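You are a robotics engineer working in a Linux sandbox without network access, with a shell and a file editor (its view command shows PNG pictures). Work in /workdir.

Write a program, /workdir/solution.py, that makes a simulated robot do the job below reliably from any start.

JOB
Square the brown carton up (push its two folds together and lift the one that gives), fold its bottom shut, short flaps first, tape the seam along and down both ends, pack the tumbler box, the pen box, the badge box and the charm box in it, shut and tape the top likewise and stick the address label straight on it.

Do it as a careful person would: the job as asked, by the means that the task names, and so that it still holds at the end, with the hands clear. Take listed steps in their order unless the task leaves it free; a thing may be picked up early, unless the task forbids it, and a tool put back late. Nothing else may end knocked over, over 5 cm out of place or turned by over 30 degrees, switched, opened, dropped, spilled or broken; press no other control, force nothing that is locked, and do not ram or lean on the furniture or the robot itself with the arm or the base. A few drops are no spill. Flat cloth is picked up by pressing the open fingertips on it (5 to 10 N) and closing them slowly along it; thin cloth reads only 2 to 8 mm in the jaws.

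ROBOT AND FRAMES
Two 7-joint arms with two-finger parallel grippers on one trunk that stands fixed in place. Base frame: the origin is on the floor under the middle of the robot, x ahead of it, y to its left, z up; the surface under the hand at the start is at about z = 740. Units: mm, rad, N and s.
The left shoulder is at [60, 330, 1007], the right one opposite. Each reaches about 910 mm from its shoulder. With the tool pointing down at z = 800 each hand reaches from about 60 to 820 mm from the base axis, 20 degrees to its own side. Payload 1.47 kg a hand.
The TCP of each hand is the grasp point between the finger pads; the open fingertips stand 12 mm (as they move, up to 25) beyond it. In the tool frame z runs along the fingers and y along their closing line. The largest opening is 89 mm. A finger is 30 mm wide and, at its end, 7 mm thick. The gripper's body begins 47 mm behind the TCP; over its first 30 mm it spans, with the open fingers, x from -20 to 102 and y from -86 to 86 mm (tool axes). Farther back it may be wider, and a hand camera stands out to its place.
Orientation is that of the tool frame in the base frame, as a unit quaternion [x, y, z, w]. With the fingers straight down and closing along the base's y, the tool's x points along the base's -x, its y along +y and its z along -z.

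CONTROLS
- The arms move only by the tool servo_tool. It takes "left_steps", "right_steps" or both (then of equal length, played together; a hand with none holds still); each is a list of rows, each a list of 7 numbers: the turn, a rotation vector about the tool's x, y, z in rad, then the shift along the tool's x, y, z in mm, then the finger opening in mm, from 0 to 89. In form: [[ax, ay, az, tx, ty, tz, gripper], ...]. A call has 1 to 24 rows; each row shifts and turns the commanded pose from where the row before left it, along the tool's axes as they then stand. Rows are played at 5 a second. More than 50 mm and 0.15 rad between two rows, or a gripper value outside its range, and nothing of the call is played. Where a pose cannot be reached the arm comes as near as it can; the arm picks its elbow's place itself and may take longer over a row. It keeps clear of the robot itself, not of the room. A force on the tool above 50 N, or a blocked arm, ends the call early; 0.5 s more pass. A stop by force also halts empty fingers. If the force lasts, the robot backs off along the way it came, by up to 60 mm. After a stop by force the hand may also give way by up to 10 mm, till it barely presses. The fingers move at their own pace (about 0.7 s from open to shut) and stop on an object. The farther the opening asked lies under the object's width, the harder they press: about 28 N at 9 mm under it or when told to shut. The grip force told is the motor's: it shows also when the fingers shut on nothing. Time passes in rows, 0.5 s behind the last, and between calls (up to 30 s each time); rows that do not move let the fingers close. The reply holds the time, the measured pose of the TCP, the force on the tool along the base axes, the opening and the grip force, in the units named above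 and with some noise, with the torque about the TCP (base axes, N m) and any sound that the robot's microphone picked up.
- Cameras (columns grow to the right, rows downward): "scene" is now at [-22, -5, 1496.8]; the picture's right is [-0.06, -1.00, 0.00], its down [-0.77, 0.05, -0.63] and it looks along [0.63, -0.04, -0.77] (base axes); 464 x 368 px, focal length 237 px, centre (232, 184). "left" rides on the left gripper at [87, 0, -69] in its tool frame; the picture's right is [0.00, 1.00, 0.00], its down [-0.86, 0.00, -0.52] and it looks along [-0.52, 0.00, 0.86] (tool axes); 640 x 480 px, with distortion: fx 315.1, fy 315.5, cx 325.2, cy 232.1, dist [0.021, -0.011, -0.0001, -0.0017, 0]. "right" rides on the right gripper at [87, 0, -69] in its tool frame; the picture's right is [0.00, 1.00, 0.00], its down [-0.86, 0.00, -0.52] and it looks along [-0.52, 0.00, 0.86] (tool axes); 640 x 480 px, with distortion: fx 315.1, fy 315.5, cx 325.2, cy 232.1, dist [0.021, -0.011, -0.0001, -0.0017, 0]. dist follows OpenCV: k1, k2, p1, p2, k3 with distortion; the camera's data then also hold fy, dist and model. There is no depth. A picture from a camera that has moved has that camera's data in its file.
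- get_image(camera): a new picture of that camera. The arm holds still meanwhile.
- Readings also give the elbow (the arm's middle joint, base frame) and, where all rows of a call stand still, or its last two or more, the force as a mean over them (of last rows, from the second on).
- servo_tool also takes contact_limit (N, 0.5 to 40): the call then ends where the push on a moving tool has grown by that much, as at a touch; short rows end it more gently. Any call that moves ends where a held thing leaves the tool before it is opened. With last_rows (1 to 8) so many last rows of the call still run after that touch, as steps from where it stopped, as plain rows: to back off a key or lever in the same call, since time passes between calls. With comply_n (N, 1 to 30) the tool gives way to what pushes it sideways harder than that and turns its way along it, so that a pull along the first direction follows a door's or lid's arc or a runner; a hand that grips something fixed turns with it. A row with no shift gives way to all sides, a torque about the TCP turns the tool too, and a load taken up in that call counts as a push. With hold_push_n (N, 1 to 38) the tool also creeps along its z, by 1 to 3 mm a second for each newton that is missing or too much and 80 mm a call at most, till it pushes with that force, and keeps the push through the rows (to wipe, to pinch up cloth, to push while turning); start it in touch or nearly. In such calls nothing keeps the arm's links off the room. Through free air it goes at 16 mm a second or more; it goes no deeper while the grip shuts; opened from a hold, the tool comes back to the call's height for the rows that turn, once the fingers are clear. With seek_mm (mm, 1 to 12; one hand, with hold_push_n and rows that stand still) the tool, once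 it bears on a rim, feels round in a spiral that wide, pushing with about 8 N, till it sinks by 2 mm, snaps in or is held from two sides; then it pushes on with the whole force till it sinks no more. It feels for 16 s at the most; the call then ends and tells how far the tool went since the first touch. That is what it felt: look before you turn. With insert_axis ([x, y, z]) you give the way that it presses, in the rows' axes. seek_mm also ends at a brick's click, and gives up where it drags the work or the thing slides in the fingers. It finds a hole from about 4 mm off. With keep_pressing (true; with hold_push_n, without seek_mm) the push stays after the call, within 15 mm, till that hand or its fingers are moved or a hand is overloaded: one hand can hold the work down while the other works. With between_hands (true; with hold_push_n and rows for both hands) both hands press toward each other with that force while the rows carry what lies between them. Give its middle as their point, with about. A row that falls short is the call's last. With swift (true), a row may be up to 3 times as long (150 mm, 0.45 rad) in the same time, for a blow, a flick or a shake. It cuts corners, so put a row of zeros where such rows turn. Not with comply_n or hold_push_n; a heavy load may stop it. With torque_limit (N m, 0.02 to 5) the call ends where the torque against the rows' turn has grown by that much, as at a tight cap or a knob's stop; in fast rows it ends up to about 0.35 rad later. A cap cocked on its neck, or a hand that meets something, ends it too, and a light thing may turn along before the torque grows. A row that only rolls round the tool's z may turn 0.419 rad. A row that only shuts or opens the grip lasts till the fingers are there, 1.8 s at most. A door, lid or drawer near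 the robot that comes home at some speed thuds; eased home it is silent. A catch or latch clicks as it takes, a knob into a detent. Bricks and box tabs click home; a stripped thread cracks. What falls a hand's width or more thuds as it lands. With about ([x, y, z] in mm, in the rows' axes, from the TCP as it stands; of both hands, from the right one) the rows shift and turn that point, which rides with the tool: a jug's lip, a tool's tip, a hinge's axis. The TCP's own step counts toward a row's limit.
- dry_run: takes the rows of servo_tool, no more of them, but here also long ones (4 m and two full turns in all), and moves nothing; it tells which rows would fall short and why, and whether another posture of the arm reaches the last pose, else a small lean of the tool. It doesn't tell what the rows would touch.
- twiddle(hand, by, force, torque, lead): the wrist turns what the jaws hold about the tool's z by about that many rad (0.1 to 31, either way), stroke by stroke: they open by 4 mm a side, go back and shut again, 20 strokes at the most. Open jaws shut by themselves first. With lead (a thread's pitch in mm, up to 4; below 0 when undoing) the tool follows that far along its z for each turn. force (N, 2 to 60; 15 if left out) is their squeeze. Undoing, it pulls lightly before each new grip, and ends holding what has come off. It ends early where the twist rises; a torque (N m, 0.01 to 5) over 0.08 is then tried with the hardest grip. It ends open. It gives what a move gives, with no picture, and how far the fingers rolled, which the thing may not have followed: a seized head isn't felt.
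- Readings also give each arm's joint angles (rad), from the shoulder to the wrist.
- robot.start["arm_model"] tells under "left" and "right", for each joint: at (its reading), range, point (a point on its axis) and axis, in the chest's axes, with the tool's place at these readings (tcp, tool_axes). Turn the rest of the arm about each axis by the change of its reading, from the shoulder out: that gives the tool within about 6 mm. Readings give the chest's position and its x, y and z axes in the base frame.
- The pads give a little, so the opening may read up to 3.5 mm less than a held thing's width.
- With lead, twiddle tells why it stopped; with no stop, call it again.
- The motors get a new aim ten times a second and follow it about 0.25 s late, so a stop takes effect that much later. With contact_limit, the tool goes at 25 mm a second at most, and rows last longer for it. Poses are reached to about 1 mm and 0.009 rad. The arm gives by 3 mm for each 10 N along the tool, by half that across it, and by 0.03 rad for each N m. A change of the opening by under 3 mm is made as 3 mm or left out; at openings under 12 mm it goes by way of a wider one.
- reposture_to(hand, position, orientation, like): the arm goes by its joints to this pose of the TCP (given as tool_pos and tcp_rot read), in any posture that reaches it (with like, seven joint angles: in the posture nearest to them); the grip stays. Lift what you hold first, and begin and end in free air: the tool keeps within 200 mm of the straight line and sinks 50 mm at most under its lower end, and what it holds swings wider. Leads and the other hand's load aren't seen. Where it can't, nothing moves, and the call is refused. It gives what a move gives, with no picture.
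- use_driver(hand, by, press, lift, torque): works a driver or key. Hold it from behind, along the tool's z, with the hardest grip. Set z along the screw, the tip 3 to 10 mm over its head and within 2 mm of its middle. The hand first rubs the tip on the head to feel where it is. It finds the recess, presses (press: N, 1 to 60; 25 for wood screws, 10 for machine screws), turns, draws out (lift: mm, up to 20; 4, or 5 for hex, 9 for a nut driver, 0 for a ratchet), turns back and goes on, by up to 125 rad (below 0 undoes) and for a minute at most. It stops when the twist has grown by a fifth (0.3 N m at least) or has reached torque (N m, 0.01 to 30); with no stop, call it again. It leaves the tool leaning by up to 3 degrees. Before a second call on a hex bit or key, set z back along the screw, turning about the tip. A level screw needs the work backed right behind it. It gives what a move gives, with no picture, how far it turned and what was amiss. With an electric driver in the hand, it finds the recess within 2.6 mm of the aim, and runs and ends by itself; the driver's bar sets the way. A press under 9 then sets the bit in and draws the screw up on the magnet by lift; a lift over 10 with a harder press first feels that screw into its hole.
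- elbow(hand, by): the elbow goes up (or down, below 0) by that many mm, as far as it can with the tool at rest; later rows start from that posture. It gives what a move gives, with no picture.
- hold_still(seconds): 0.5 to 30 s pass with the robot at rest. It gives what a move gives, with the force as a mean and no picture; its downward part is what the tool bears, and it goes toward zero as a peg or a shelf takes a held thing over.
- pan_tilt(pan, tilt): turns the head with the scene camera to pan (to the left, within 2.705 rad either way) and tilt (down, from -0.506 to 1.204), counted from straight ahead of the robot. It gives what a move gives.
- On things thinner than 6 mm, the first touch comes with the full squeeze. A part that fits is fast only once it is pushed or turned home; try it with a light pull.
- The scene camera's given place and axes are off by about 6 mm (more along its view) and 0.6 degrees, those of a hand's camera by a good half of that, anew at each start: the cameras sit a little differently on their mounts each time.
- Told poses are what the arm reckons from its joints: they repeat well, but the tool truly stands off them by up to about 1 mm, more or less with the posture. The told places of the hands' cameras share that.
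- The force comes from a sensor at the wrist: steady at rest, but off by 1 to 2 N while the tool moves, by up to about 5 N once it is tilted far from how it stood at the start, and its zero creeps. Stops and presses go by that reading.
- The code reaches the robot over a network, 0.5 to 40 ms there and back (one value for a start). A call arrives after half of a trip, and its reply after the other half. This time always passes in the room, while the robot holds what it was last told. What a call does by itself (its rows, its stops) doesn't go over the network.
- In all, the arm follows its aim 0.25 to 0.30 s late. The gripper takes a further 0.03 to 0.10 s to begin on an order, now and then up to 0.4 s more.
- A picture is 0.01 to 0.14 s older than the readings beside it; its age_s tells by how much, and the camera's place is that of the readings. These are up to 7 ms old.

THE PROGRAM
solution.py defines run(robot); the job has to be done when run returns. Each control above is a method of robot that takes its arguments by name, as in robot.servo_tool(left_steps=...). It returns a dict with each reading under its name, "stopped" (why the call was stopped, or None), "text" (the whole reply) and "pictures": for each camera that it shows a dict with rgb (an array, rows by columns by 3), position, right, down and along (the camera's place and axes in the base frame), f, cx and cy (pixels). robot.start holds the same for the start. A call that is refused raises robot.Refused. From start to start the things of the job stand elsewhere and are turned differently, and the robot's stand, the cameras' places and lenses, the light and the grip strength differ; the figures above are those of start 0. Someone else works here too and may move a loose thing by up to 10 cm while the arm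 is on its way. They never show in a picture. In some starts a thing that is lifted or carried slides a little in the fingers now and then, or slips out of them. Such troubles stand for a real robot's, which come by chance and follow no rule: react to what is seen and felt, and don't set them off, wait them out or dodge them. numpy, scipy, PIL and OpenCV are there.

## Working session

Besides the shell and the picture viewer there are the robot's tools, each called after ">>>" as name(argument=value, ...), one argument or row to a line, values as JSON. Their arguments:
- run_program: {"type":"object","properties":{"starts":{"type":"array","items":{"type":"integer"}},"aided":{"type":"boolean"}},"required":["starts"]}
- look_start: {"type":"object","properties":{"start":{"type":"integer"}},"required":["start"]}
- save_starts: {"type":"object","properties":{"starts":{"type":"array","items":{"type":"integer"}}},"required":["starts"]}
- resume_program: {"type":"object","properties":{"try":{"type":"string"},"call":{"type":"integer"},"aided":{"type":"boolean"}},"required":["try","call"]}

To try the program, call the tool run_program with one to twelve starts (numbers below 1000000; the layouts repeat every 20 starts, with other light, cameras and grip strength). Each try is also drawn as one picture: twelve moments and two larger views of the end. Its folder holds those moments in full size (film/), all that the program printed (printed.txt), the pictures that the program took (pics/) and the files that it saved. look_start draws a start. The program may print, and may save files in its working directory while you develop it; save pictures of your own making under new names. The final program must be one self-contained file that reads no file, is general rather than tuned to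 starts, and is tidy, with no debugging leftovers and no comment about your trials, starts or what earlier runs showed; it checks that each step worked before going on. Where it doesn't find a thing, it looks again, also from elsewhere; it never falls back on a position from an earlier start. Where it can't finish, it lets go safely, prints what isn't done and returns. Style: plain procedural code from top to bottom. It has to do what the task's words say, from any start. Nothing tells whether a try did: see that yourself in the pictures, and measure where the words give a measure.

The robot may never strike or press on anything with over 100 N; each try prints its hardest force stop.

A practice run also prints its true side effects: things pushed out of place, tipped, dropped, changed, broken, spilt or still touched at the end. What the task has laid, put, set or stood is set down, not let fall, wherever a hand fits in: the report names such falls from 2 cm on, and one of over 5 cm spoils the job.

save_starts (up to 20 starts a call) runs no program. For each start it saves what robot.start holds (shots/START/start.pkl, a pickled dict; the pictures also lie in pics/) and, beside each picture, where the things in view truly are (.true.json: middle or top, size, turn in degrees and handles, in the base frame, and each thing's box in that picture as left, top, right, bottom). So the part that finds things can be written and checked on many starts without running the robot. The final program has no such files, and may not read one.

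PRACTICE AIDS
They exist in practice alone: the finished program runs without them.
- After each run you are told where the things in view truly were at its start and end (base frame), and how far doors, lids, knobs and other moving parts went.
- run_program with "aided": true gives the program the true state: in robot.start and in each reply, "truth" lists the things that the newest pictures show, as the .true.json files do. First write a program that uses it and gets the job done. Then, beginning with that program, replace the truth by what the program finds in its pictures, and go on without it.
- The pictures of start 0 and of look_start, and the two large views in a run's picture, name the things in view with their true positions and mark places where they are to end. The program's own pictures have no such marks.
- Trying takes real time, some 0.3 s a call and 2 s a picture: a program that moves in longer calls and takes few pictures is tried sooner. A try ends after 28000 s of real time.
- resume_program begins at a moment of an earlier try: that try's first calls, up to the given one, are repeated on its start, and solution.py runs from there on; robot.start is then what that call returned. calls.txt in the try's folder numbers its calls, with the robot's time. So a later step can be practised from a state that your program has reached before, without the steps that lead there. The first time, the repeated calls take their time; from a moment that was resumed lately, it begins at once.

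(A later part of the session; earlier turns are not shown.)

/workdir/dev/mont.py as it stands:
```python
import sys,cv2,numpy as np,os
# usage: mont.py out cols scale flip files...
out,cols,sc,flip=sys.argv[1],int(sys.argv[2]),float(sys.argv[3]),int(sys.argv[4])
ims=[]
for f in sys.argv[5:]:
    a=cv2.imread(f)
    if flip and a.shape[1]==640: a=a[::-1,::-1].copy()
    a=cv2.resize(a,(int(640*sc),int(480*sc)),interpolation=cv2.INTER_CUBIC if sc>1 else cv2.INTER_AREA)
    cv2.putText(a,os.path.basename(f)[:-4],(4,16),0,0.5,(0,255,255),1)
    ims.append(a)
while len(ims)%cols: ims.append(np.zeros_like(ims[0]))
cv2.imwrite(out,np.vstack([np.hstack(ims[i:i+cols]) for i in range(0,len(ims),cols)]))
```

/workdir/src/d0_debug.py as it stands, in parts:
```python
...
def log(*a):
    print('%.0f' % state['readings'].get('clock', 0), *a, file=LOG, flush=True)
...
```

```bash
cd /workdir; grep -h "rip" runs/053_*/log.txt | head -3; python3 dev/mont.py tmp/m.png 5 0.45 0 runs/053_start116/h00{34,46,51,60,70}*.png runs/053_start100/h00{34,46,51,60,72}*.png runs/053_start118/h00{35,48,53,62,73}*.png runs/053_start109/v{05,06,08,10,22}.png
```

```text
(no output)
```

View /workdir/tmp/m.png

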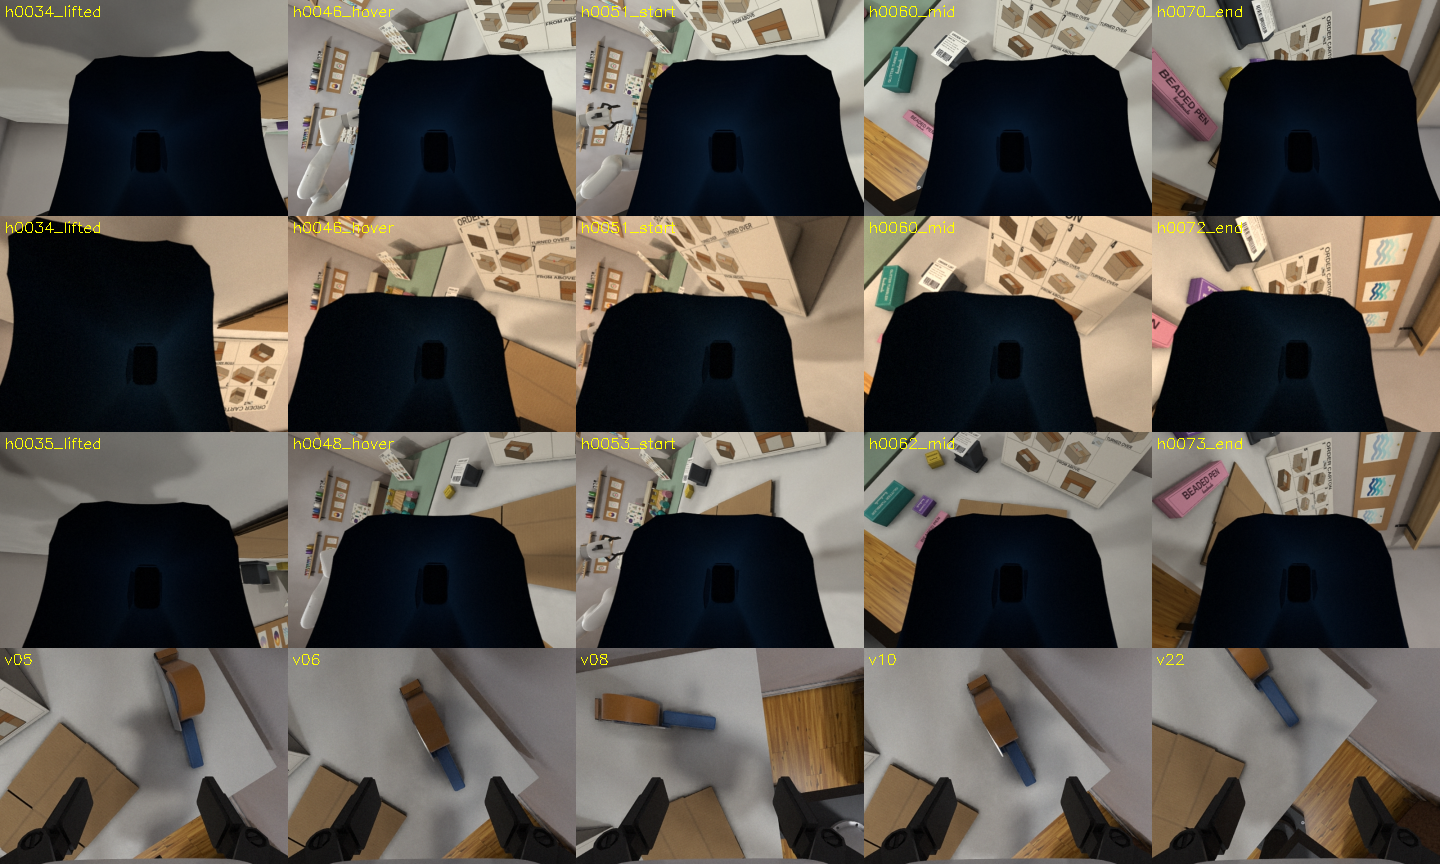

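```bash
cd /workdir/runs; for s in 116 106 109 113 100 118; do echo $s; grep "HAND" 053_start$s/log.txt | head -6 | sed "s/{'centre.*'yaw'//; s/'foot.*})//" | cut -c1-170; done; grep -B3 -A3 "thud" 053_start109/log.txt | cut -c1-160; python3 -c "
import json,glob
for f in sorted(glob.glob('/workdir/runs/053_start109/pics/*'))[:3]: print(f)"
```

```text
116
34 HAND lifted (array([-30.7,  16.5,  34.3]), : 21.0, 'tilt': 0,  F [ 2.9 -0.3  3. ] T [ -1.9 274.9 -64.4] w 21.9
46 HAND hover (array([-30.4,  17.9,  34.5]), : 120.0, 'tilt': 90,  F [-1.7  3.4  1.7] T [-142.9  -81.4 -138.1] w 21.9
51 HAND start (array([-31. ,  18.1,  34.5]), : 120.0, 'tilt': 90,  F [-1.7  3.4  1.7] T [-142.8  -81.2 -138.2] w 21.9
60 HAND mid (array([-30.8,  18.3,  34.8]), : 122.0, 'tilt': 90,  F [-2.8  0.2  2.8] T [ 88.6 -54.1  37.7] w 21.9
70 HAND end (array([-30.4,  17.3,  34.9]), : -60.0, 'tilt': 90,  F [-0.4 -3.8  0.5] T [317.2   4.  213.9] w 21.9
76 HAND left (array([-31.2,  18.2,  34.7]), : -59.0, 'tilt': 90,  F [-2.6 -2.   2.7] T [206.1 -16.7 154.1] w 21.9
106
32 HAND lifted (array([-30.9,  17.6,  34.7]), : -12.0, 'tilt': 1,  F [ 2.  -0.1  1.9] T [ 46.2 423.8 -58.2] w 22.1
44 HAND hover (array([-30.6,  17.5,  34.4]), : 119.0, 'tilt': 91,  F [-2.8  3.1  0.8] T [-172.1  116.9 -116.6] w 22.1
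49 HAND start (array([-30. ,  16.8,  34.2]), : 119.0, 'tilt': 91,  F [-2.8  2.9  0.9] T [-204.7  110.9 -114.9] w 22.1
58 HAND mid (array([-30. ,  17.1,  34.4]), : 107.0, 'tilt': 91,  F [-2.9 -0.4  1.7] T [-32.8 -51.   41.5] w 22.1
69 HAND end (array([-30.3,  16.9,  34.1]), : -59.0, 'tilt': 89,  F [-1.4 -1.7  0. ] T [606.1  78.  189.7] w 22.1
74 HAND left (array([-30.7,  16.7,  34.8]), : -58.0, 'tilt': 90,  F [-2.2 -1.4  1. ] T [252.8 -98.6 136.6] w 22.1
109
38 HAND lifted (array([-31. ,  17.6,  34.8]), : -6.0, 'tilt': 1,  F [3.5 1.4 2.9] T [271.6 175.1 -59.7] w 22.0
50 HAND hover (array([-29.8,  17.6,  35.1]), : 118.0, 'tilt': 91,  F [-1.8  2.9  1.3] T [-192.1  -12.2 -129.1] w 22.0
54 HAND start (array([-29.4,  17.8,  34.9]), : 118.0, 'tilt': 91,  F [-2.   2.8  1.4] T [-202.2   22.9 -132.7] w 22.0
63 HAND mid (array([-30.4,  17.4,  34.7]), : 93.0, 'tilt': 91,  F [-3.2 -1.2  3.2] T [-162.4   25.    59.9] w 22.0
74 HAND end (array([-30.2,  17.6,  34.8]), : -58.0, 'tilt': 90,  F [ 1.4 -4.   0.3] T [ 238.4 -292.4  205.1] w 22.0
80 HAND left (array([-30. ,  17.7,  35.7]), : -58.0, 'tilt': 91,  F [-2.  -3.6  2.3] T [ -73.9 -118.2  141.7] w 22.0
113
36 HAND lifted (array([-30.8,  17.3,  35.8]), : 4.0, 'tilt': 2,  F [ 2.8 -0.5  3.4] T [-20.2 281.3 -37.2] w 22.0
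48 HAND hover (array([-29.8,  17.4,  36.4]), : 118.0, 'tilt': 91,  F [-1.4  3.4  1.1] T [-142.3  -19.6 -135.1] w 22.0
52 HAND start (array([-30.7,  17. ,  36.2]), : 118.0, 'tilt': 91,  F [-1.1  3.9  1. ] T [ -85.3  -47.9 -141.5] w 22.0
61 HAND mid (array([-30.9,  17.6,  36.2]), : 78.0, 'tilt': 92,  F [-2.8  0.9  2.5] T [139.  -24.6  62.2] w 22.0
72 HAND end (array([-30.7,  17. ,  35.8]), : -57.0, 'tilt': 91,  F [-0.9 -3.6  1.1] T [292.5  18.6 228.1] w 22.0
78 HAND left (array([-29.8,  17.5,  36.1]), : -56.0, 'tilt': 92,  F [-2.3 -1.6  2.9] T [200.2 -46.1 173.8] w 22.0
100
34 HAND lifted (array([-30.5,  17.5,  33.6]), : 11.0, 'tilt': 0,  F [2.  0.3 3.7] T [ 95.9 416.6 -51.4] w 22.0
46 HAND hover (array([-30.3,  17.6,  41.3]), : 115.0, 'tilt': 92,  F [-1.1  4.7  2.8] T [  44.7 -151.2  -96.1] w 22.0
51 HAND start (array([-30.1,  17.9,  41.6]), : 115.0, 'tilt': 92,  F [-1.3  4.5  2.8] T [   9.4 -144.2  -98.6] w 22.0
60 HAND mid (array([-30.3,  17.5,  41.8]), : 55.0, 'tilt': 94,  F [-2.6  0.5  3.9] T [ 114.8 -129.1   56.3] w 22.0
72 HAND end (array([-29.7,  17. ,  41.1]), : -55.0, 'tilt': 91,  F [ 0.9 -4.2  1.9] T [ 238.7 -241.5  219.3] w 22.0
77 HAND left (array([-29.6,  16.9,  41.3]), : -52.0, 'tilt': 94,  F [-1.7 -2.   3.7] T [ 193.  -174.4  160.4] w 22.0
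118
35 HAND lifted (array([-32.3,  17.7,  34.2]), : 32.0, 'tilt': 0,  F [2.8 0.2 3.1] T [ 93.4 301.1 -59.2] w 22.0
48 HAND hover (array([-33.4,  17.1,  40.3]), : 118.0, 'tilt': 90,  F [-2.   3.   2.2] T [-199.6  -10.3 -140.5] w 22.0
53 HAND start (array([-38.3,  17.1,  44.7]), : 118.0, 'tilt': 90,  F [-1.9  3.2  1.9] T [-195.3  -18.4 -144.6] w 22.0
62 HAND mid (array([-40.2,  16.5,  44.9]), : 92.0, 'tilt': 91,  F [-2.9  0.   2.7] T [ 19.9 -49.8  53.1] w 22.0
73 HAND end (array([-39.7,  17. ,  44.4]), : -58.0, 'tilt': 90,  F [-0.4 -3.8  0.2] T [305.4 -22.  230.1] w 22.0
79 HAND left (array([-39.5,  15.7,  45.9]), : -57.0, 'tilt': 91,  F [-2.5 -2.2  2.3] T [160.5 -42.3 166.6] w 22.0
80 == lay_gun_down
84 SWING right [ 1.4 -1.1 -1.   2.1 -1.3  1.  -0.1] [-0.7 -0.4  0.   2.5  0.9  0.6  1.8] True
86 travel<travel r [ 491 -669 1000] F[-0.4  1.5 -4.5] w22.0 g26  
88 lay_gun_down<run r [ 491 -669  923] F[ 0.   1.8 -0.2] w0.0 g19 : thud STOP stopped in row 3 (right hand): the held thing left the tool; the commanded pose is
90 set_jaws<release r [ 491 -670  923] F[-0.4  1.7 -0.3] w56.1 g0  
91 back_off<lay_gun_down r [ 477 -669  937] F[-0.3  1.6 -0.4] w56.1  
92 back_off<lay_gun_down r [ 477 -668  949] F[-0.4  1.6 -0.3] w56.1  
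/workdir/runs/053_start109/pics/000_left.json
/workdir/runs/053_start109/pics/000_left.png
/workdir/runs/053_start109/pics/000_right.json
```

```bash
cd /workdir; python3 - <<'EOF'
import cv2, numpy as np
ims=[cv2.imread('runs/053_start109/%s.png'%n) for n in ('v05','v08','v07','v17')]
cv2.imwrite('tmp/m.png', np.vstack([np.hstack(ims[:2]), np.hstack(ims[2:])]))
EOF
```

```text
(no output)
```

View /workdir/tmp/m.png

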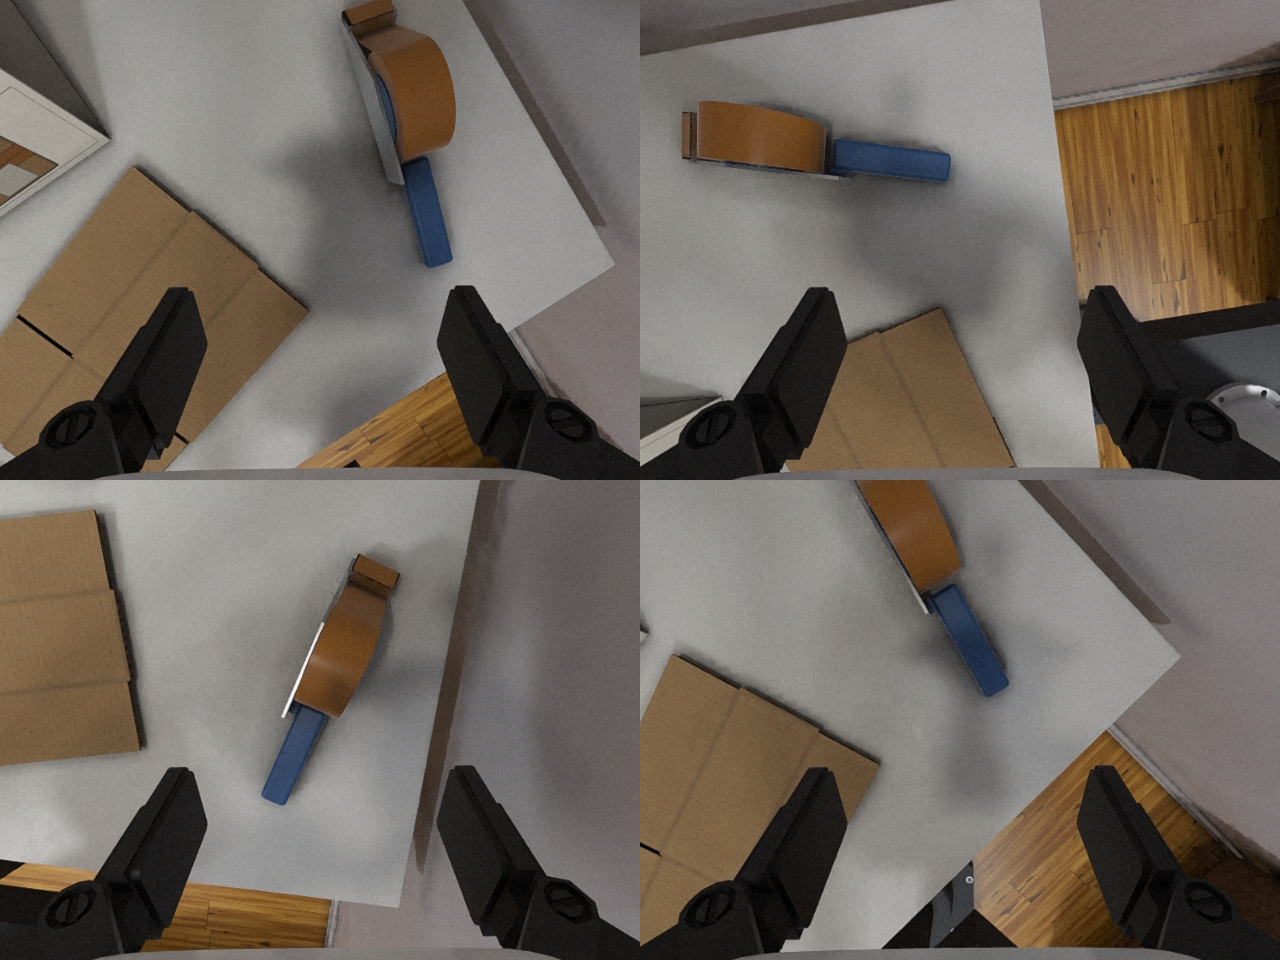

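```bash
cd /workdir/runs; f() { awk -v n=$2 '/== run_tape/{c++} /== lift_gun/{if(c==n)exit} c==n' $1/log.txt | grep -v "bear_down\|hold_beside\|RESUMED" | sed 's/<run_tape//; s/<tape_seam//' | cut -c1-100 | awk '{k=$2 $4 $5; if ($2=="roll" && prev=="roll" && n++%2) next; prev=$2; print}' | head -${3:-40}; }; echo 106-1; f 050_start106 1 48; echo 109-1;  f 050_start109 1 30; echo 100-1; f 046_start100 1 24
```

```text
106-1
325 == run_tape 928.5
328 run_tape r [ 683 -524  965] F[-1.3 -0.5 -4.7] w22.1 g28  
328 == roll -8
330 roll r [ 669 -505  967] F[ 3.7 -9.  -3.7] w22.1 g28  
331 roll r [ 669 -503  979] F[ 2.9 -8.1 -5.7] w22.4 g27 : rip 
333 roll r [ 669 -503 1006] F[ 3.1 -8.8 -5.6] w22.4 g28  
333    -> roll -5.9
336 round_corner r [ 662 -489 1038] F[ 2.3 -7.8 -5.3] w22.4 g28 : rip 
337 round_corner r [ 663 -489 1043] F[ 2.3 -7.2 -5.5] w22.4 g28  
338 round_corner r [ 661 -484 1049] F[-0.4 -1.9 -3.4] w22.1 g28 : rip 
342 run_tape r [ 621 -408 1113] F[-0.9 -0.1 -1.9] w22.1 g28  
342 == roll -2
343 roll r [ 619 -409 1110] F[-0.2 -1.4  9.9] w22.1 g27  
346 roll r [ 587 -348 1122] F[-0.2 -1.1  6.4] w22.1 g28 : rip, rip 
350 roll r [ 554 -286 1131] F[ 0.  -0.8  5.4] w22.1 g28 : rip 
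352    -> roll -6.5
359 == roll -6.462794315666141
361 roll r [ 515 -214 1136] F[ 0.  -0.9  9.3] w22.1 g28 : rip 
364 roll r [ 493 -173 1134] F[-0.1 -1.1  7. ] w22.1 g28 : rip 
368 roll r [ 448  -92 1120] F[ 0.  -1.   4.8] w22.1 g28 : rip 
370    -> roll -10.0
375 round_corner r [ 394    7 1064] F[-1.3  0.8  2.7] w22.1 g28  
380 run_tape r [373  47 989] F[-1.5  0.1 -2.4] w22.1 g28  
380 == roll -2
381 roll r [376  38 990] F[-4.7  5.3 -2. ] w22.1 g28 : rip 
382 roll r [376  37 990] F[-5.7  7.1 -1.4] w22.1 g28  
384 roll r [378  35 976] F[-5.7  6.3 -1.5] w22.1 g28  
386 roll r [378  34 963] F[-6.4  7.7 -1.7] w22.1 g28  
387    -> roll 4.9
109-1
345 == run_tape 928.5
348 run_tape r [ 650 -526  967] F[-0.3 -0.1 -4. ] w22.0 g26  
348 == roll -8
350 roll r [ 636 -505  968] F[ 3.6 -7.1 -3.2] w22.0 g26  
351 roll r [ 636 -505  968] F[ 4.1 -7.8 -2.9] w22.0 g26  
353 roll r [ 636 -504  981] F[ 4.  -7.9 -4.5] w22.4 g25  
355 roll r [ 635 -504 1007] F[ 4.2 -8.6 -4.8] w22.4 g26  
355    -> roll -3.4
357 round_corner r [ 628 -490 1040] F[ 2.9 -6.5 -4.9] w22.4 g26  
358 round_corner r [ 627 -487 1047] F[ 2.  -3.5 -1.4] w22.0 g26  
359 round_corner r [ 627 -483 1050] F[-0.4  0.1 -4. ] w22.0 g26  
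363 run_tape r [ 588 -410 1114] F[-0.3  0.3 -3.9] w22.0 g26  
363 == roll -2
364 roll r [ 587 -412 1109] F[-0.2 -0.3  5. ] w22.0 g26  
368 roll r [ 554 -351 1120] F[0.4 0.6 5.2] w22.0 g27  
371 roll r [ 521 -290 1128] F[-0.2 -0.2  5.5] w22.0 g26  
373    -> roll -0.1
381 == roll -0.05640658315712549
383 roll r [ 486 -221 1130] F[ 8.2 -5.4  5.6] w22.0 g26  
387 roll r [ 461 -175 1128] F[ 1.4 -1.4 11.6] w22.4 g26  
389 roll r [ 440 -135 1122] F[ 3.9 -2.7  5.8] w22.4 g26  
393 roll r [ 396  -55 1102] F[ 3.  -0.5  5.2] w23.1 g26  
393    -> roll -1.2
398 round_corner r [ 363    5 1060] F[1.6 0.3 2.9] w23.1 g26  
403 run_tape r [339  48 997] F[3.  0.7 5. ] w23.1 g26  
403 == roll -2
404 roll r [345  36 997] F[0.5 2.9 6.4] w23.5 g26  
405 roll r [349  29 997] F[-0.1  2.8  6. ] w23.5 g26  
407 roll r [353  22 997] F[-0.1  4.2  6.8] w23.5 g26  
409 roll r [355  18 970] F[0.6 3.  9. ] w29.9 g26  
100-1
337 == run_tape 928.5
341 run_tape r [ 661 -527  966] F[ 1.2  0.6 -5.3] w22.0 g28  
341 == roll -8
342 roll r [ 647 -506  966] F[ 5.  -5.8 -4.5] w22.0 g28  
343 roll r [ 646 -506  967] F[ 5.9 -6.9 -4.3] w22.0 g28  
346 roll r [ 645 -504  994] F[ 5.1 -7.7 -6.2] w22.4 g28  
347    -> roll -4.0
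349 round_corner r [ 638 -491 1039] F[ 4.3 -7.2 -5.5] w22.4 g28  
350 round_corner r [ 638 -488 1046] F[ 3.6 -2.4 -1.5] w22.0 g28  
351 round_corner r [ 638 -485 1049] F[ 1.6 -0.3 -4.3] w22.0 g28  
356 run_tape r [ 597 -410 1114] F[ 0.9  0.6 -4.9] w22.0 g28  
356 == roll -2
357 roll r [ 597 -412 1109] F[ 1.9 -0.1  6.6] w22.0 g27  
359 roll r [ 581 -381 1115] F[1.8 1.1 4.6] w22.0 g28  
363 roll r [ 549 -321 1125] F[ 1.6 -0.4  4.7] w22.0 g28  
366 roll r [ 514 -258 1131] F[ 0.7 -0.3  4.9] w22.0 g28  
366    -> roll -3.9
375 == roll -3.89536561741214
377 roll r [ 494 -215 1133] F[ 1.9  0.7 10.3] w22.0 g28  
381 roll r [ 450 -133 1127] F[ 1.5 -0.5  6.2] w22.0 g28  
386 roll r [ 408  -54 1107] F[ 1.5 -0.2  4.8] w22.0 g28  
386    -> roll -9.0
390 round_corner r [ 377    5 1063] F[ 1.1  0.8 -4.1] w22.0 g28  
396 run_tape r [353  48 990] F[ 1.5  1.5 -3.9] w22.0 g28  
```

```bash
cd /workdir/runs; awk '/== lift_gun/{c++} c>=1' 050_start106/log.txt | grep -v "bear_down\|hold_beside\|RESUMED\|travel<\|SWING\|ELBOW\|lower\|set_jaws\|back_off<lay\|take_gun<" | sed 's/<run_tape//; s/<tape_seam//' | cut -c1-170 | awk '{if ($2=="roll" && prev=="roll" && n++%3) next; prev=$2; print}' | head -90
```

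```text
387 == lift_gun 928.5
389 back_off<lift_gun r [369  53 947] F[-0.4 -1.4 -2.6] w22.1 g28  
390 back_off<lift_gun r [ 373   44 1064] F[-0.9 -0.9 -3.6] w22.1 g28  
394 lift_gun r [ 604 -380 1191] F[-0.2 -0.2 -4.2] w22.1 g28 : snap 
394 == lay_gun_down
402 lay_gun_down r [ 559 -510  833] F[-0.2 -0.5 -3.2] w22.1 g28  
414 back_off l [ 553 -117 1054] F[-1.4 -1.1  0.5] w0.0  
414 == keep_gun_at_home
423 SPOT v16 gun [ 620.2 -508.8] -11.8 form 0 clear true [619.0, -504.0, 769.0] -12.0
423 == is_taped 928.5
427 SPOT v17 carton [ 540.6 -237.3] 124.4 form 0 clear true [ 542. -237.  876.] 124.0 kbf=90 ktf=0 kw=90 fbf=90 lbf=90 ltf=-0 lw=90 rbf=90 rw=90
427 == tape_share
427    -> tape_share 1.0
432 == tape_share
432    -> tape_share 1.0
435 == tape_share
435    -> tape_share 0.4
435    -> is_taped False
435 == bridge_flaps 928.5
439 take_posture<bridge_flaps l [ 468   15 1020] F[-1.6 -1.8  0.6] w88.7  
449 bridge_flaps<persist l [ 493 -168  950] F[-3.1  1.9 10.6] w77.2  
453 == take_gun
457 SPOT v20 gun [ 619.6 -509. ] -11.8 form 0 clear 
462 SPOT v21 gun [ 615.7 -505.4] 348.2 form 0 UNCLEAR true [619.0, -504.0, 769.0] -12.0
473 == poise_gun 928.5
476 poise_gun r [ 453 -566 1021] F[-0.3 -0.3 -3.3] w22.1 g28  
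482 poise_gun r [ 635 -378 1189] F[-1.1 -0.6 -4.5] w22.1 g28  
484 == run_tape 928.5
487 run_tape r [ 723 -507 1053] F[-0.8 -0.4 -4.6] w22.1 g28  STOP the right arm fell short
487    joints [[2.37, -1.39, -1.36, 0.35, -0.54, 1.74, -0.32]] [array([ 728.7, -513.4,  966.3])] 6]
487 RAISED run_tape RuntimeError('a move was stopped: the right arm fell short') 
487 == lift_gun 928.5
487 == lay_gun_down
499 change_posture<change_posture r [ 571 -517 1003] F[-0.2 -0.4 -2.7] w22.1 g28  
499 POSTURE right [ 2.1 -1.2 -1.4  0.6 -0.5  1.8  0. ] [ 1.6 -0.8 -1.4  2.   1.7 -0.9  1. ] 
502 lay_gun_down r [ 574 -518  837] F[-0.3 -0.6 -2.8] w22.1 g28  
514 back_off l [ 493 -171 1050] F[-0.7 -1.7  0. ] w76.2  
514 == keep_gun_at_home
518 change_posture<change_posture l [ 330  460 1020] F[ 0.7 -0.4 -1.2] w76.2  
518 POSTURE left [ 0.2  0.2  0.7  2.1  0.1 -0.1 -0.3] [ 0.5 -1.3 -0.7  2.7 -0.7  1.3 -0.9] 
523 SPOT v22 gun [ 628.7 -515.6] -11.1 form 0 clear true [627.0, -511.0, 769.0] -12.0
523 == is_taped 928.5
529 change_posture<change_posture r [ 490 -247 1141] F[-0.1 -0.2  0.5] w88.7  
529 POSTURE right [ 2.1 -1.  -1.5  1.4  1.9 -1.4 -2.4] [ 0.6 -0.5 -0.3  2.1 -0.2  1.1  0.2] 
529 SPOT v23 carton [ 542.7 -242.1] 124.4 form 0 clear true [ 544. -241.  876.] 124.0 kbf=90 ktf=1 kw=90 fbf=90 lbf=90 ltf=-0 lw=90 rbf=90 rw=90
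529 == tape_share
529    -> tape_share 1.0
533 == tape_share
533    -> tape_share 1.0
536 == tape_share
536    -> tape_share 0.4
536    -> is_taped False
536 == bridge_flaps 928.5
541 take_posture<bridge_flaps l [ 470   10 1019] F[-1.7 -1.7  0.4] w88.7  
550 bridge_flaps<persist l [ 495 -173  950] F[-3.1  1.8  9.9] w77.2  
554 == take_gun
557 SPOT v26 gun [ 629.8 -515.8] -10.9 form 0 clear 
563 SPOT v27 gun [ 624.6 -512.6] 348.8 form 0 UNCLEAR true [627.0, -511.0, 769.0] -12.0
572 == poise_gun 928.5
575 poise_gun r [ 455 -566 1021] F[-0.1 -0.2 -2.9] w22.1 g27  
582 poise_gun r [ 638 -382 1188] F[-1.1 -0.5 -4.2] w22.1 g28  
584 == run_tape 928.5
587 run_tape r [ 720 -505 1056] F[-1.2 -0.5 -4.4] w22.1 g27  STOP the right arm fell short
587    joints [[2.31, -1.4, -1.38, 0.46, -0.5, 1.7, -0.3]] [array([ 730.8, -518.1,  966.3])] 6]
stops so far: 1
587 RAISED run_tape RuntimeError('a move was stopped: the right arm fell short') 
587 == lift_gun 928.5
587 == lay_gun_down
602 change_posture<change_posture r [ 582 -523 1001] F[-0.2 -0.3 -3. ] w22.1 g28  
602 POSTURE right [ 2.2 -1.3 -1.3  0.4 -0.4  1.7 -0.2] [ 1.6 -0.8 -1.4  1.9  1.8 -0.9  0.9] 
604 lay_gun_down r [ 583 -523  834] F[ 0.1 -0.2 -2.9] w22.1 g28  
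617 back_off l [ 496 -174 1051] F[-0.7 -1.7 -0.3] w76.2  
617 == keep_gun_at_home
620 change_posture<change_posture l [ 330  460 1021] F[ 0.6 -0.4 -1.1] w76.2  
620 POSTURE left [ 0.2  0.2  0.7  2.1  0.1 -0.1 -0.3] [ 0.5 -1.3 -0.7  2.7 -0.7  1.3 -0.9] 
626 SPOT v28 gun [ 633.4 -518.9] 350.1 form 0 clear true [632.0, -515.0, 769.0] -10.0
626 == is_taped 928.5
633 change_posture<change_posture r [ 493 -252 1140] F[0.  0.1 0.7] w88.7  
633 POSTURE right [ 2.1 -1.  -1.4  1.4  1.8 -1.5 -2.4] [ 0.6 -0.5 -0.4  2.1 -0.2  1.1  0.2] 
633 SPOT v29 carton [ 545.2 -246.3] 124.3 form 0 clear true [ 546. -245.  876.] 124.0 kbf=90 ktf=1 kw=90 fbf=90 lbf=90 ltf=-0 lw=90 rbf=90 rw=90
633 == tape_share
633    -> tape_share 1.0
636 == tape_share
636    -> tape_share 1.0
640 == tape_share
640    -> tape_share 0.4
640    -> is_taped False
640 RAISED tape_seam RuntimeError('the tape does not run along the seam and down both ends') 
640 == let_go
643 back_off<let_go l [ 472    6 1018] F[-1.8 -1.7  0.5] w88.7  
```

```bash
cd /workdir; awk '/== run_tape/{c++} /== lift_gun/{if(c==1)exit} c==1' runs/050_start106/log.txt | tail -22 | cut -c1-110; python3 - <<'EOF'
import cv2, numpy as np
ims=[cv2.imread('runs/050_start106/%s.png'%n) for n in ('v17','v19')]
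cv2.imwrite('tmp/m.png', np.hstack(ims))
EOF
```

```text
357 bear_down<hold_beside_seam l [ 551 -114  955] F[-1.9 -1.4  2.3] w0.0  
358 bear_down<hold_beside_seam l [ 551 -114  955] F[-4.2  1.6 11.5] w0.0  
359 bear_down<hold_beside_seam l [ 551 -114  954] F[-6.2  4.7 20.3] w0.0  
359    -> bear_down -1.0
359 == roll -6.462794315666141
361 roll<run_tape r [ 515 -214 1136] F[ 0.  -0.9  9.3] w22.1 g28 : rip 
364 roll<run_tape r [ 493 -173 1134] F[-0.1 -1.1  7. ] w22.1 g28 : rip 
366 roll<run_tape r [ 470 -131 1129] F[-0.4 -0.7  6.6] w22.1 g28 : rip 
368 roll<run_tape r [ 448  -92 1120] F[ 0.  -1.   4.8] w22.1 g28 : rip 
370 roll<run_tape r [ 427  -53 1108] F[-1.1 -0.7  5.8] w22.1 g28 : rip 
370    -> roll -10.0
375 round_corner<run_tape r [ 394    7 1064] F[-1.3  0.8  2.7] w22.1 g28  
380 run_tape<tape_seam r [373  47 989] F[-1.5  0.1 -2.4] w22.1 g28  
380 == roll -2
381 roll<run_tape r [376  38 990] F[-4.7  5.3 -2. ] w22.1 g28 : rip 
382 roll<run_tape r [376  37 990] F[-5.7  7.1 -1.4] w22.1 g28  
383 roll<run_tape r [378  35 976] F[-4.7  4.8 -1.8] w22.1 g28  
384 roll<run_tape r [378  35 976] F[-5.7  6.3 -1.5] w22.1 g28  
384 roll<run_tape r [378  35 976] F[-6.5  6.7 -1.5] w22.1 g28  
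386 roll<run_tape r [378  34 963] F[-6.4  7.7 -1.7] w22.1 g28  
387 roll<run_tape r [379  34 948] F[-6.3  7.7 -1.9] w22.1 g28  
387    -> roll 4.9
```

View /workdir/tmp/m.png

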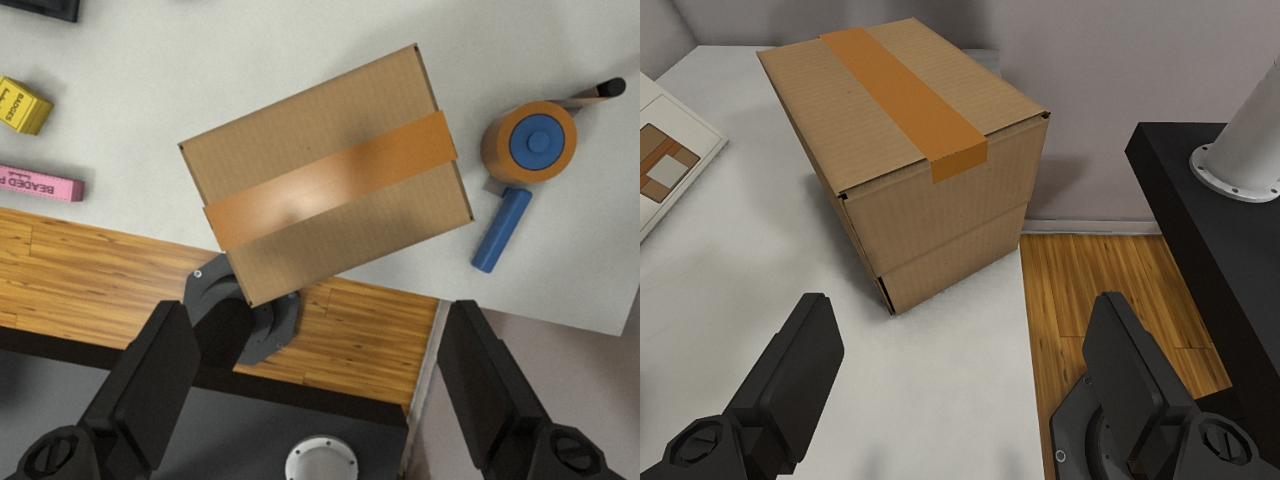

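```bash
cd /workdir; python3 - <<'EOF'
import glob,re
for d in sorted(glob.glob('runs/046_*')+glob.glob('runs/050_*')):
    L=open(d+'/log.txt').read().split('\n'); last=None; out=[]; pend=None
    for i,l in enumerate(L):
        m=re.search(r'SPOT v\d+ carton .* true \[\s*([-\d.]+)\s+([-\d.]+)\s+([-\d.]+)\s*\] ([-\d.]+)',l)
        if m:
            cur=[float(x) for x in m.groups()]
            if pend: out.append('d(%+.0f,%+.0f) yaw%+.0f ex%s rips%s F%s'%(cur[0]-pend[0],cur[1]-pend[1],(cur[3]-pend[3]+90)%180-90,ex,rips,hf)); pend=None
            last=cur
        if '== run_tape' in l: pend=last; ex=[]; rips=[]; hf=''
        if pend and '== roll' in l: rips.append(0)
        if pend and rips and 'roll<' in l: rips[-1]+=l.count('rip')
        if pend and '-> roll' in l: ex.append(round(float(l.split()[-1])))
        if pend and 'bear_down<hold' in l: hf=re.search(r'F\[.*?\]',l)[0]
    print(d[5:], ' | '.join(out).replace(', ',','))
EOF
```

```text
046_start100 d(+4,-8) yaw+1 ex[-4,-4,-9,6] rips[0,0,0,0] FF[-4.8  6.2 20.6] | d(+6,-3) yaw+1 ex[-2,-2,-4,6] rips[3,6,5,3] FF[-4.8  5.5 20.7] | d(+5,-5) yaw+2 ex[0,0,-3,5] rips[3,6,5,4] FF[-5.3  7.7 21.3]
046_start101 d(+5,-7) yaw+2 ex[-4,-2,-4,11] rips[3,6,5,3] FF[-4.1  6.7 20.8] | d(+3,-3) yaw+0 ex[0,-2,-3,7] rips[5,6,5,4] FF[-4.7  5.7 20.7]
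046_start102 d(+4,-4) yaw+1 ex[-2,0,-1,6] rips[3,6,5,3] FF[-3.6  4.6 20.4]
046_start103 d(+8,-4) yaw+2 ex[-2,-1,-1,8] rips[3,6,5,3] FF[-4.6  6.2 21.6] | d(+3,-4) yaw+0 ex[0,1,0,4] rips[3,5,5,3] FF[-5.3  8.  21.2]
046_start104 d(+4,-4) yaw+1 ex[-3,0,-2,6] rips[3,6,5,3] FF[-5.2  7.  22.5] | d(+3,-4) yaw+1 ex[-2,-2,-4,-2] rips[5,6,5,4] FF[-6.1  7.5 21.8]
046_start105 d(+6,-4) yaw+1 ex[0,-1,-3,5] rips[3,6,5,3] FF[-4.5  5.9 22. ] | d(+2,-3) yaw+1 ex[1,-1,-2,3] rips[3,6,5,3] FF[-4.2  5.6 20.8]
046_start106 d(+6,-6) yaw+1 ex[-1,-1,-3,10] rips[3,6,5,3] FF[-5.8  4.7 21.6]
046_start107 d(+10,-6) yaw+4 ex[-3,-2,-4,10] rips[3,6,5,3] FF[-5.1  6.2 20.2] | d(+2,-2) yaw+0 ex[-2,0,-3,3] rips[3,6,5,4] FF[-5.2  6.1 20.6]
046_start108 d(+4,-4) yaw+1 ex[1,-1,-2,2] rips[3,6,5,3] FF[-4.1  3.7 20.7] | d(+2,-2) yaw+0 ex[-1,1,-1,2] rips[3,6,5,4] FF[-3.8  3.  20.5]
046_start109 
046_start111 d(+4,-5) yaw+1 ex[0,0,-3,6] rips[3,6,5,3] FF[-5.3  8.5 22.9] | d(+2,-2) yaw+0 ex[0,2,-1,4] rips[3,6,5,4] FF[-5.5  9.  21.4]
046_start112 d(+6,-6) yaw+0 ex[-1,-4,-3,8] rips[2,6,5,3] FF[-4.9  8.1 21.1] | d(+3,-3) yaw+1 ex[3,-3,-2,4] rips[4,6,5,4] FF[-4.8  7.2 20.4]
050_start102 d(+5,-4) yaw+1 ex[-2,-3,-4,4] rips[3,6,5,3] FF[-3.6  5.3 21.1] | d(+4,-4) yaw+1 ex[-3,-6,-6,0] rips[3,6,5,4] FF[-5.7  5.9 21.6]
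050_start103 d(+5,-5) yaw+1 ex[-4,0,-3,6] rips[3,6,5,3] FF[-4.6  6.3 21.5] | d(+3,-3) yaw+0 ex[-1,1,-1,6] rips[3,6,5,3] FF[-5.4  7.4 21.1]
050_start105 d(+64,-5) yaw+26 ex[-3,-1,-3,9] rips[3,6,5,3] FF[-4.9  6.1 22.6]
050_start106 d(+15,-6) yaw+6 ex[-6,-6,-10,5] rips[2,6,5,1] FF[-6.2  4.7 20.3] | d(+2,-4) yaw+0 ex[] rips[] F | d(+2,-4) yaw+0 ex[] rips[] F
050_start109 d(-68,+62) yaw-40 ex[-3,0,-1,20] rips[0,0,0,0] FF[-3.3  4.7 22.7] | d(+2,-1) yaw+0 ex[0,-1] rips[2,6,4] FF[-0.1  3.7 20.5] | d(-0,-1) yaw-1 ex[2,0] rips[3,5,4] FF[ 0.8  3.7 21. ]
050_start113 d(+5,-5) yaw+1 ex[2,-1,-2,4] rips[2,6,5,3] FF[-4.2  6.  20.3]
050_start114 d(+5,-5) yaw+1 ex[-3,1,-1,10] rips[3,6,5,3] FF[-2.7  5.  21.4] | d(+2,-3) yaw+1 ex[1,2,-1,6] rips[3,6,5,3] FF[-5.3  5.9 21.8]
050_start115 d(+6,-4) yaw+1 ex[-4,0,-3,8] rips[3,6,5,3] FF[-5.8  7.3 22.3] | d(+3,-4) yaw+1 ex[-2,1,-3,5] rips[3,5,5,4] FF[-5.6  7.3 21.9]
050_start116 d(+4,-4) yaw+0 ex[-2,0,-3,7] rips[3,6,5,3] FF[-3.2  7.  21.7] | d(+3,-4) yaw+0 ex[2,1,-1,5] rips[5,6,5,4] FF[-3.5  6.8 20.8]
050_start117 d(+5,-5) yaw+1 ex[-2,-1,-3,6] rips[3,6,5,3] FF[-5.3  7.8 22.2] | d(+5,-4) yaw+2 ex[-2,1,-2,8] rips[3,6,5,3] FF[-5.2  7.  20.2]
050_start118 d(+50,+64) yaw+16 ex[-8,-10,20,20] rips[0,0,0,0] FF[-4.   4.8 22.1] | d(+3,-2) yaw+0 ex[] rips[] F | d(+3,-3) yaw+0 ex[] rips[] F
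050_start119 
```

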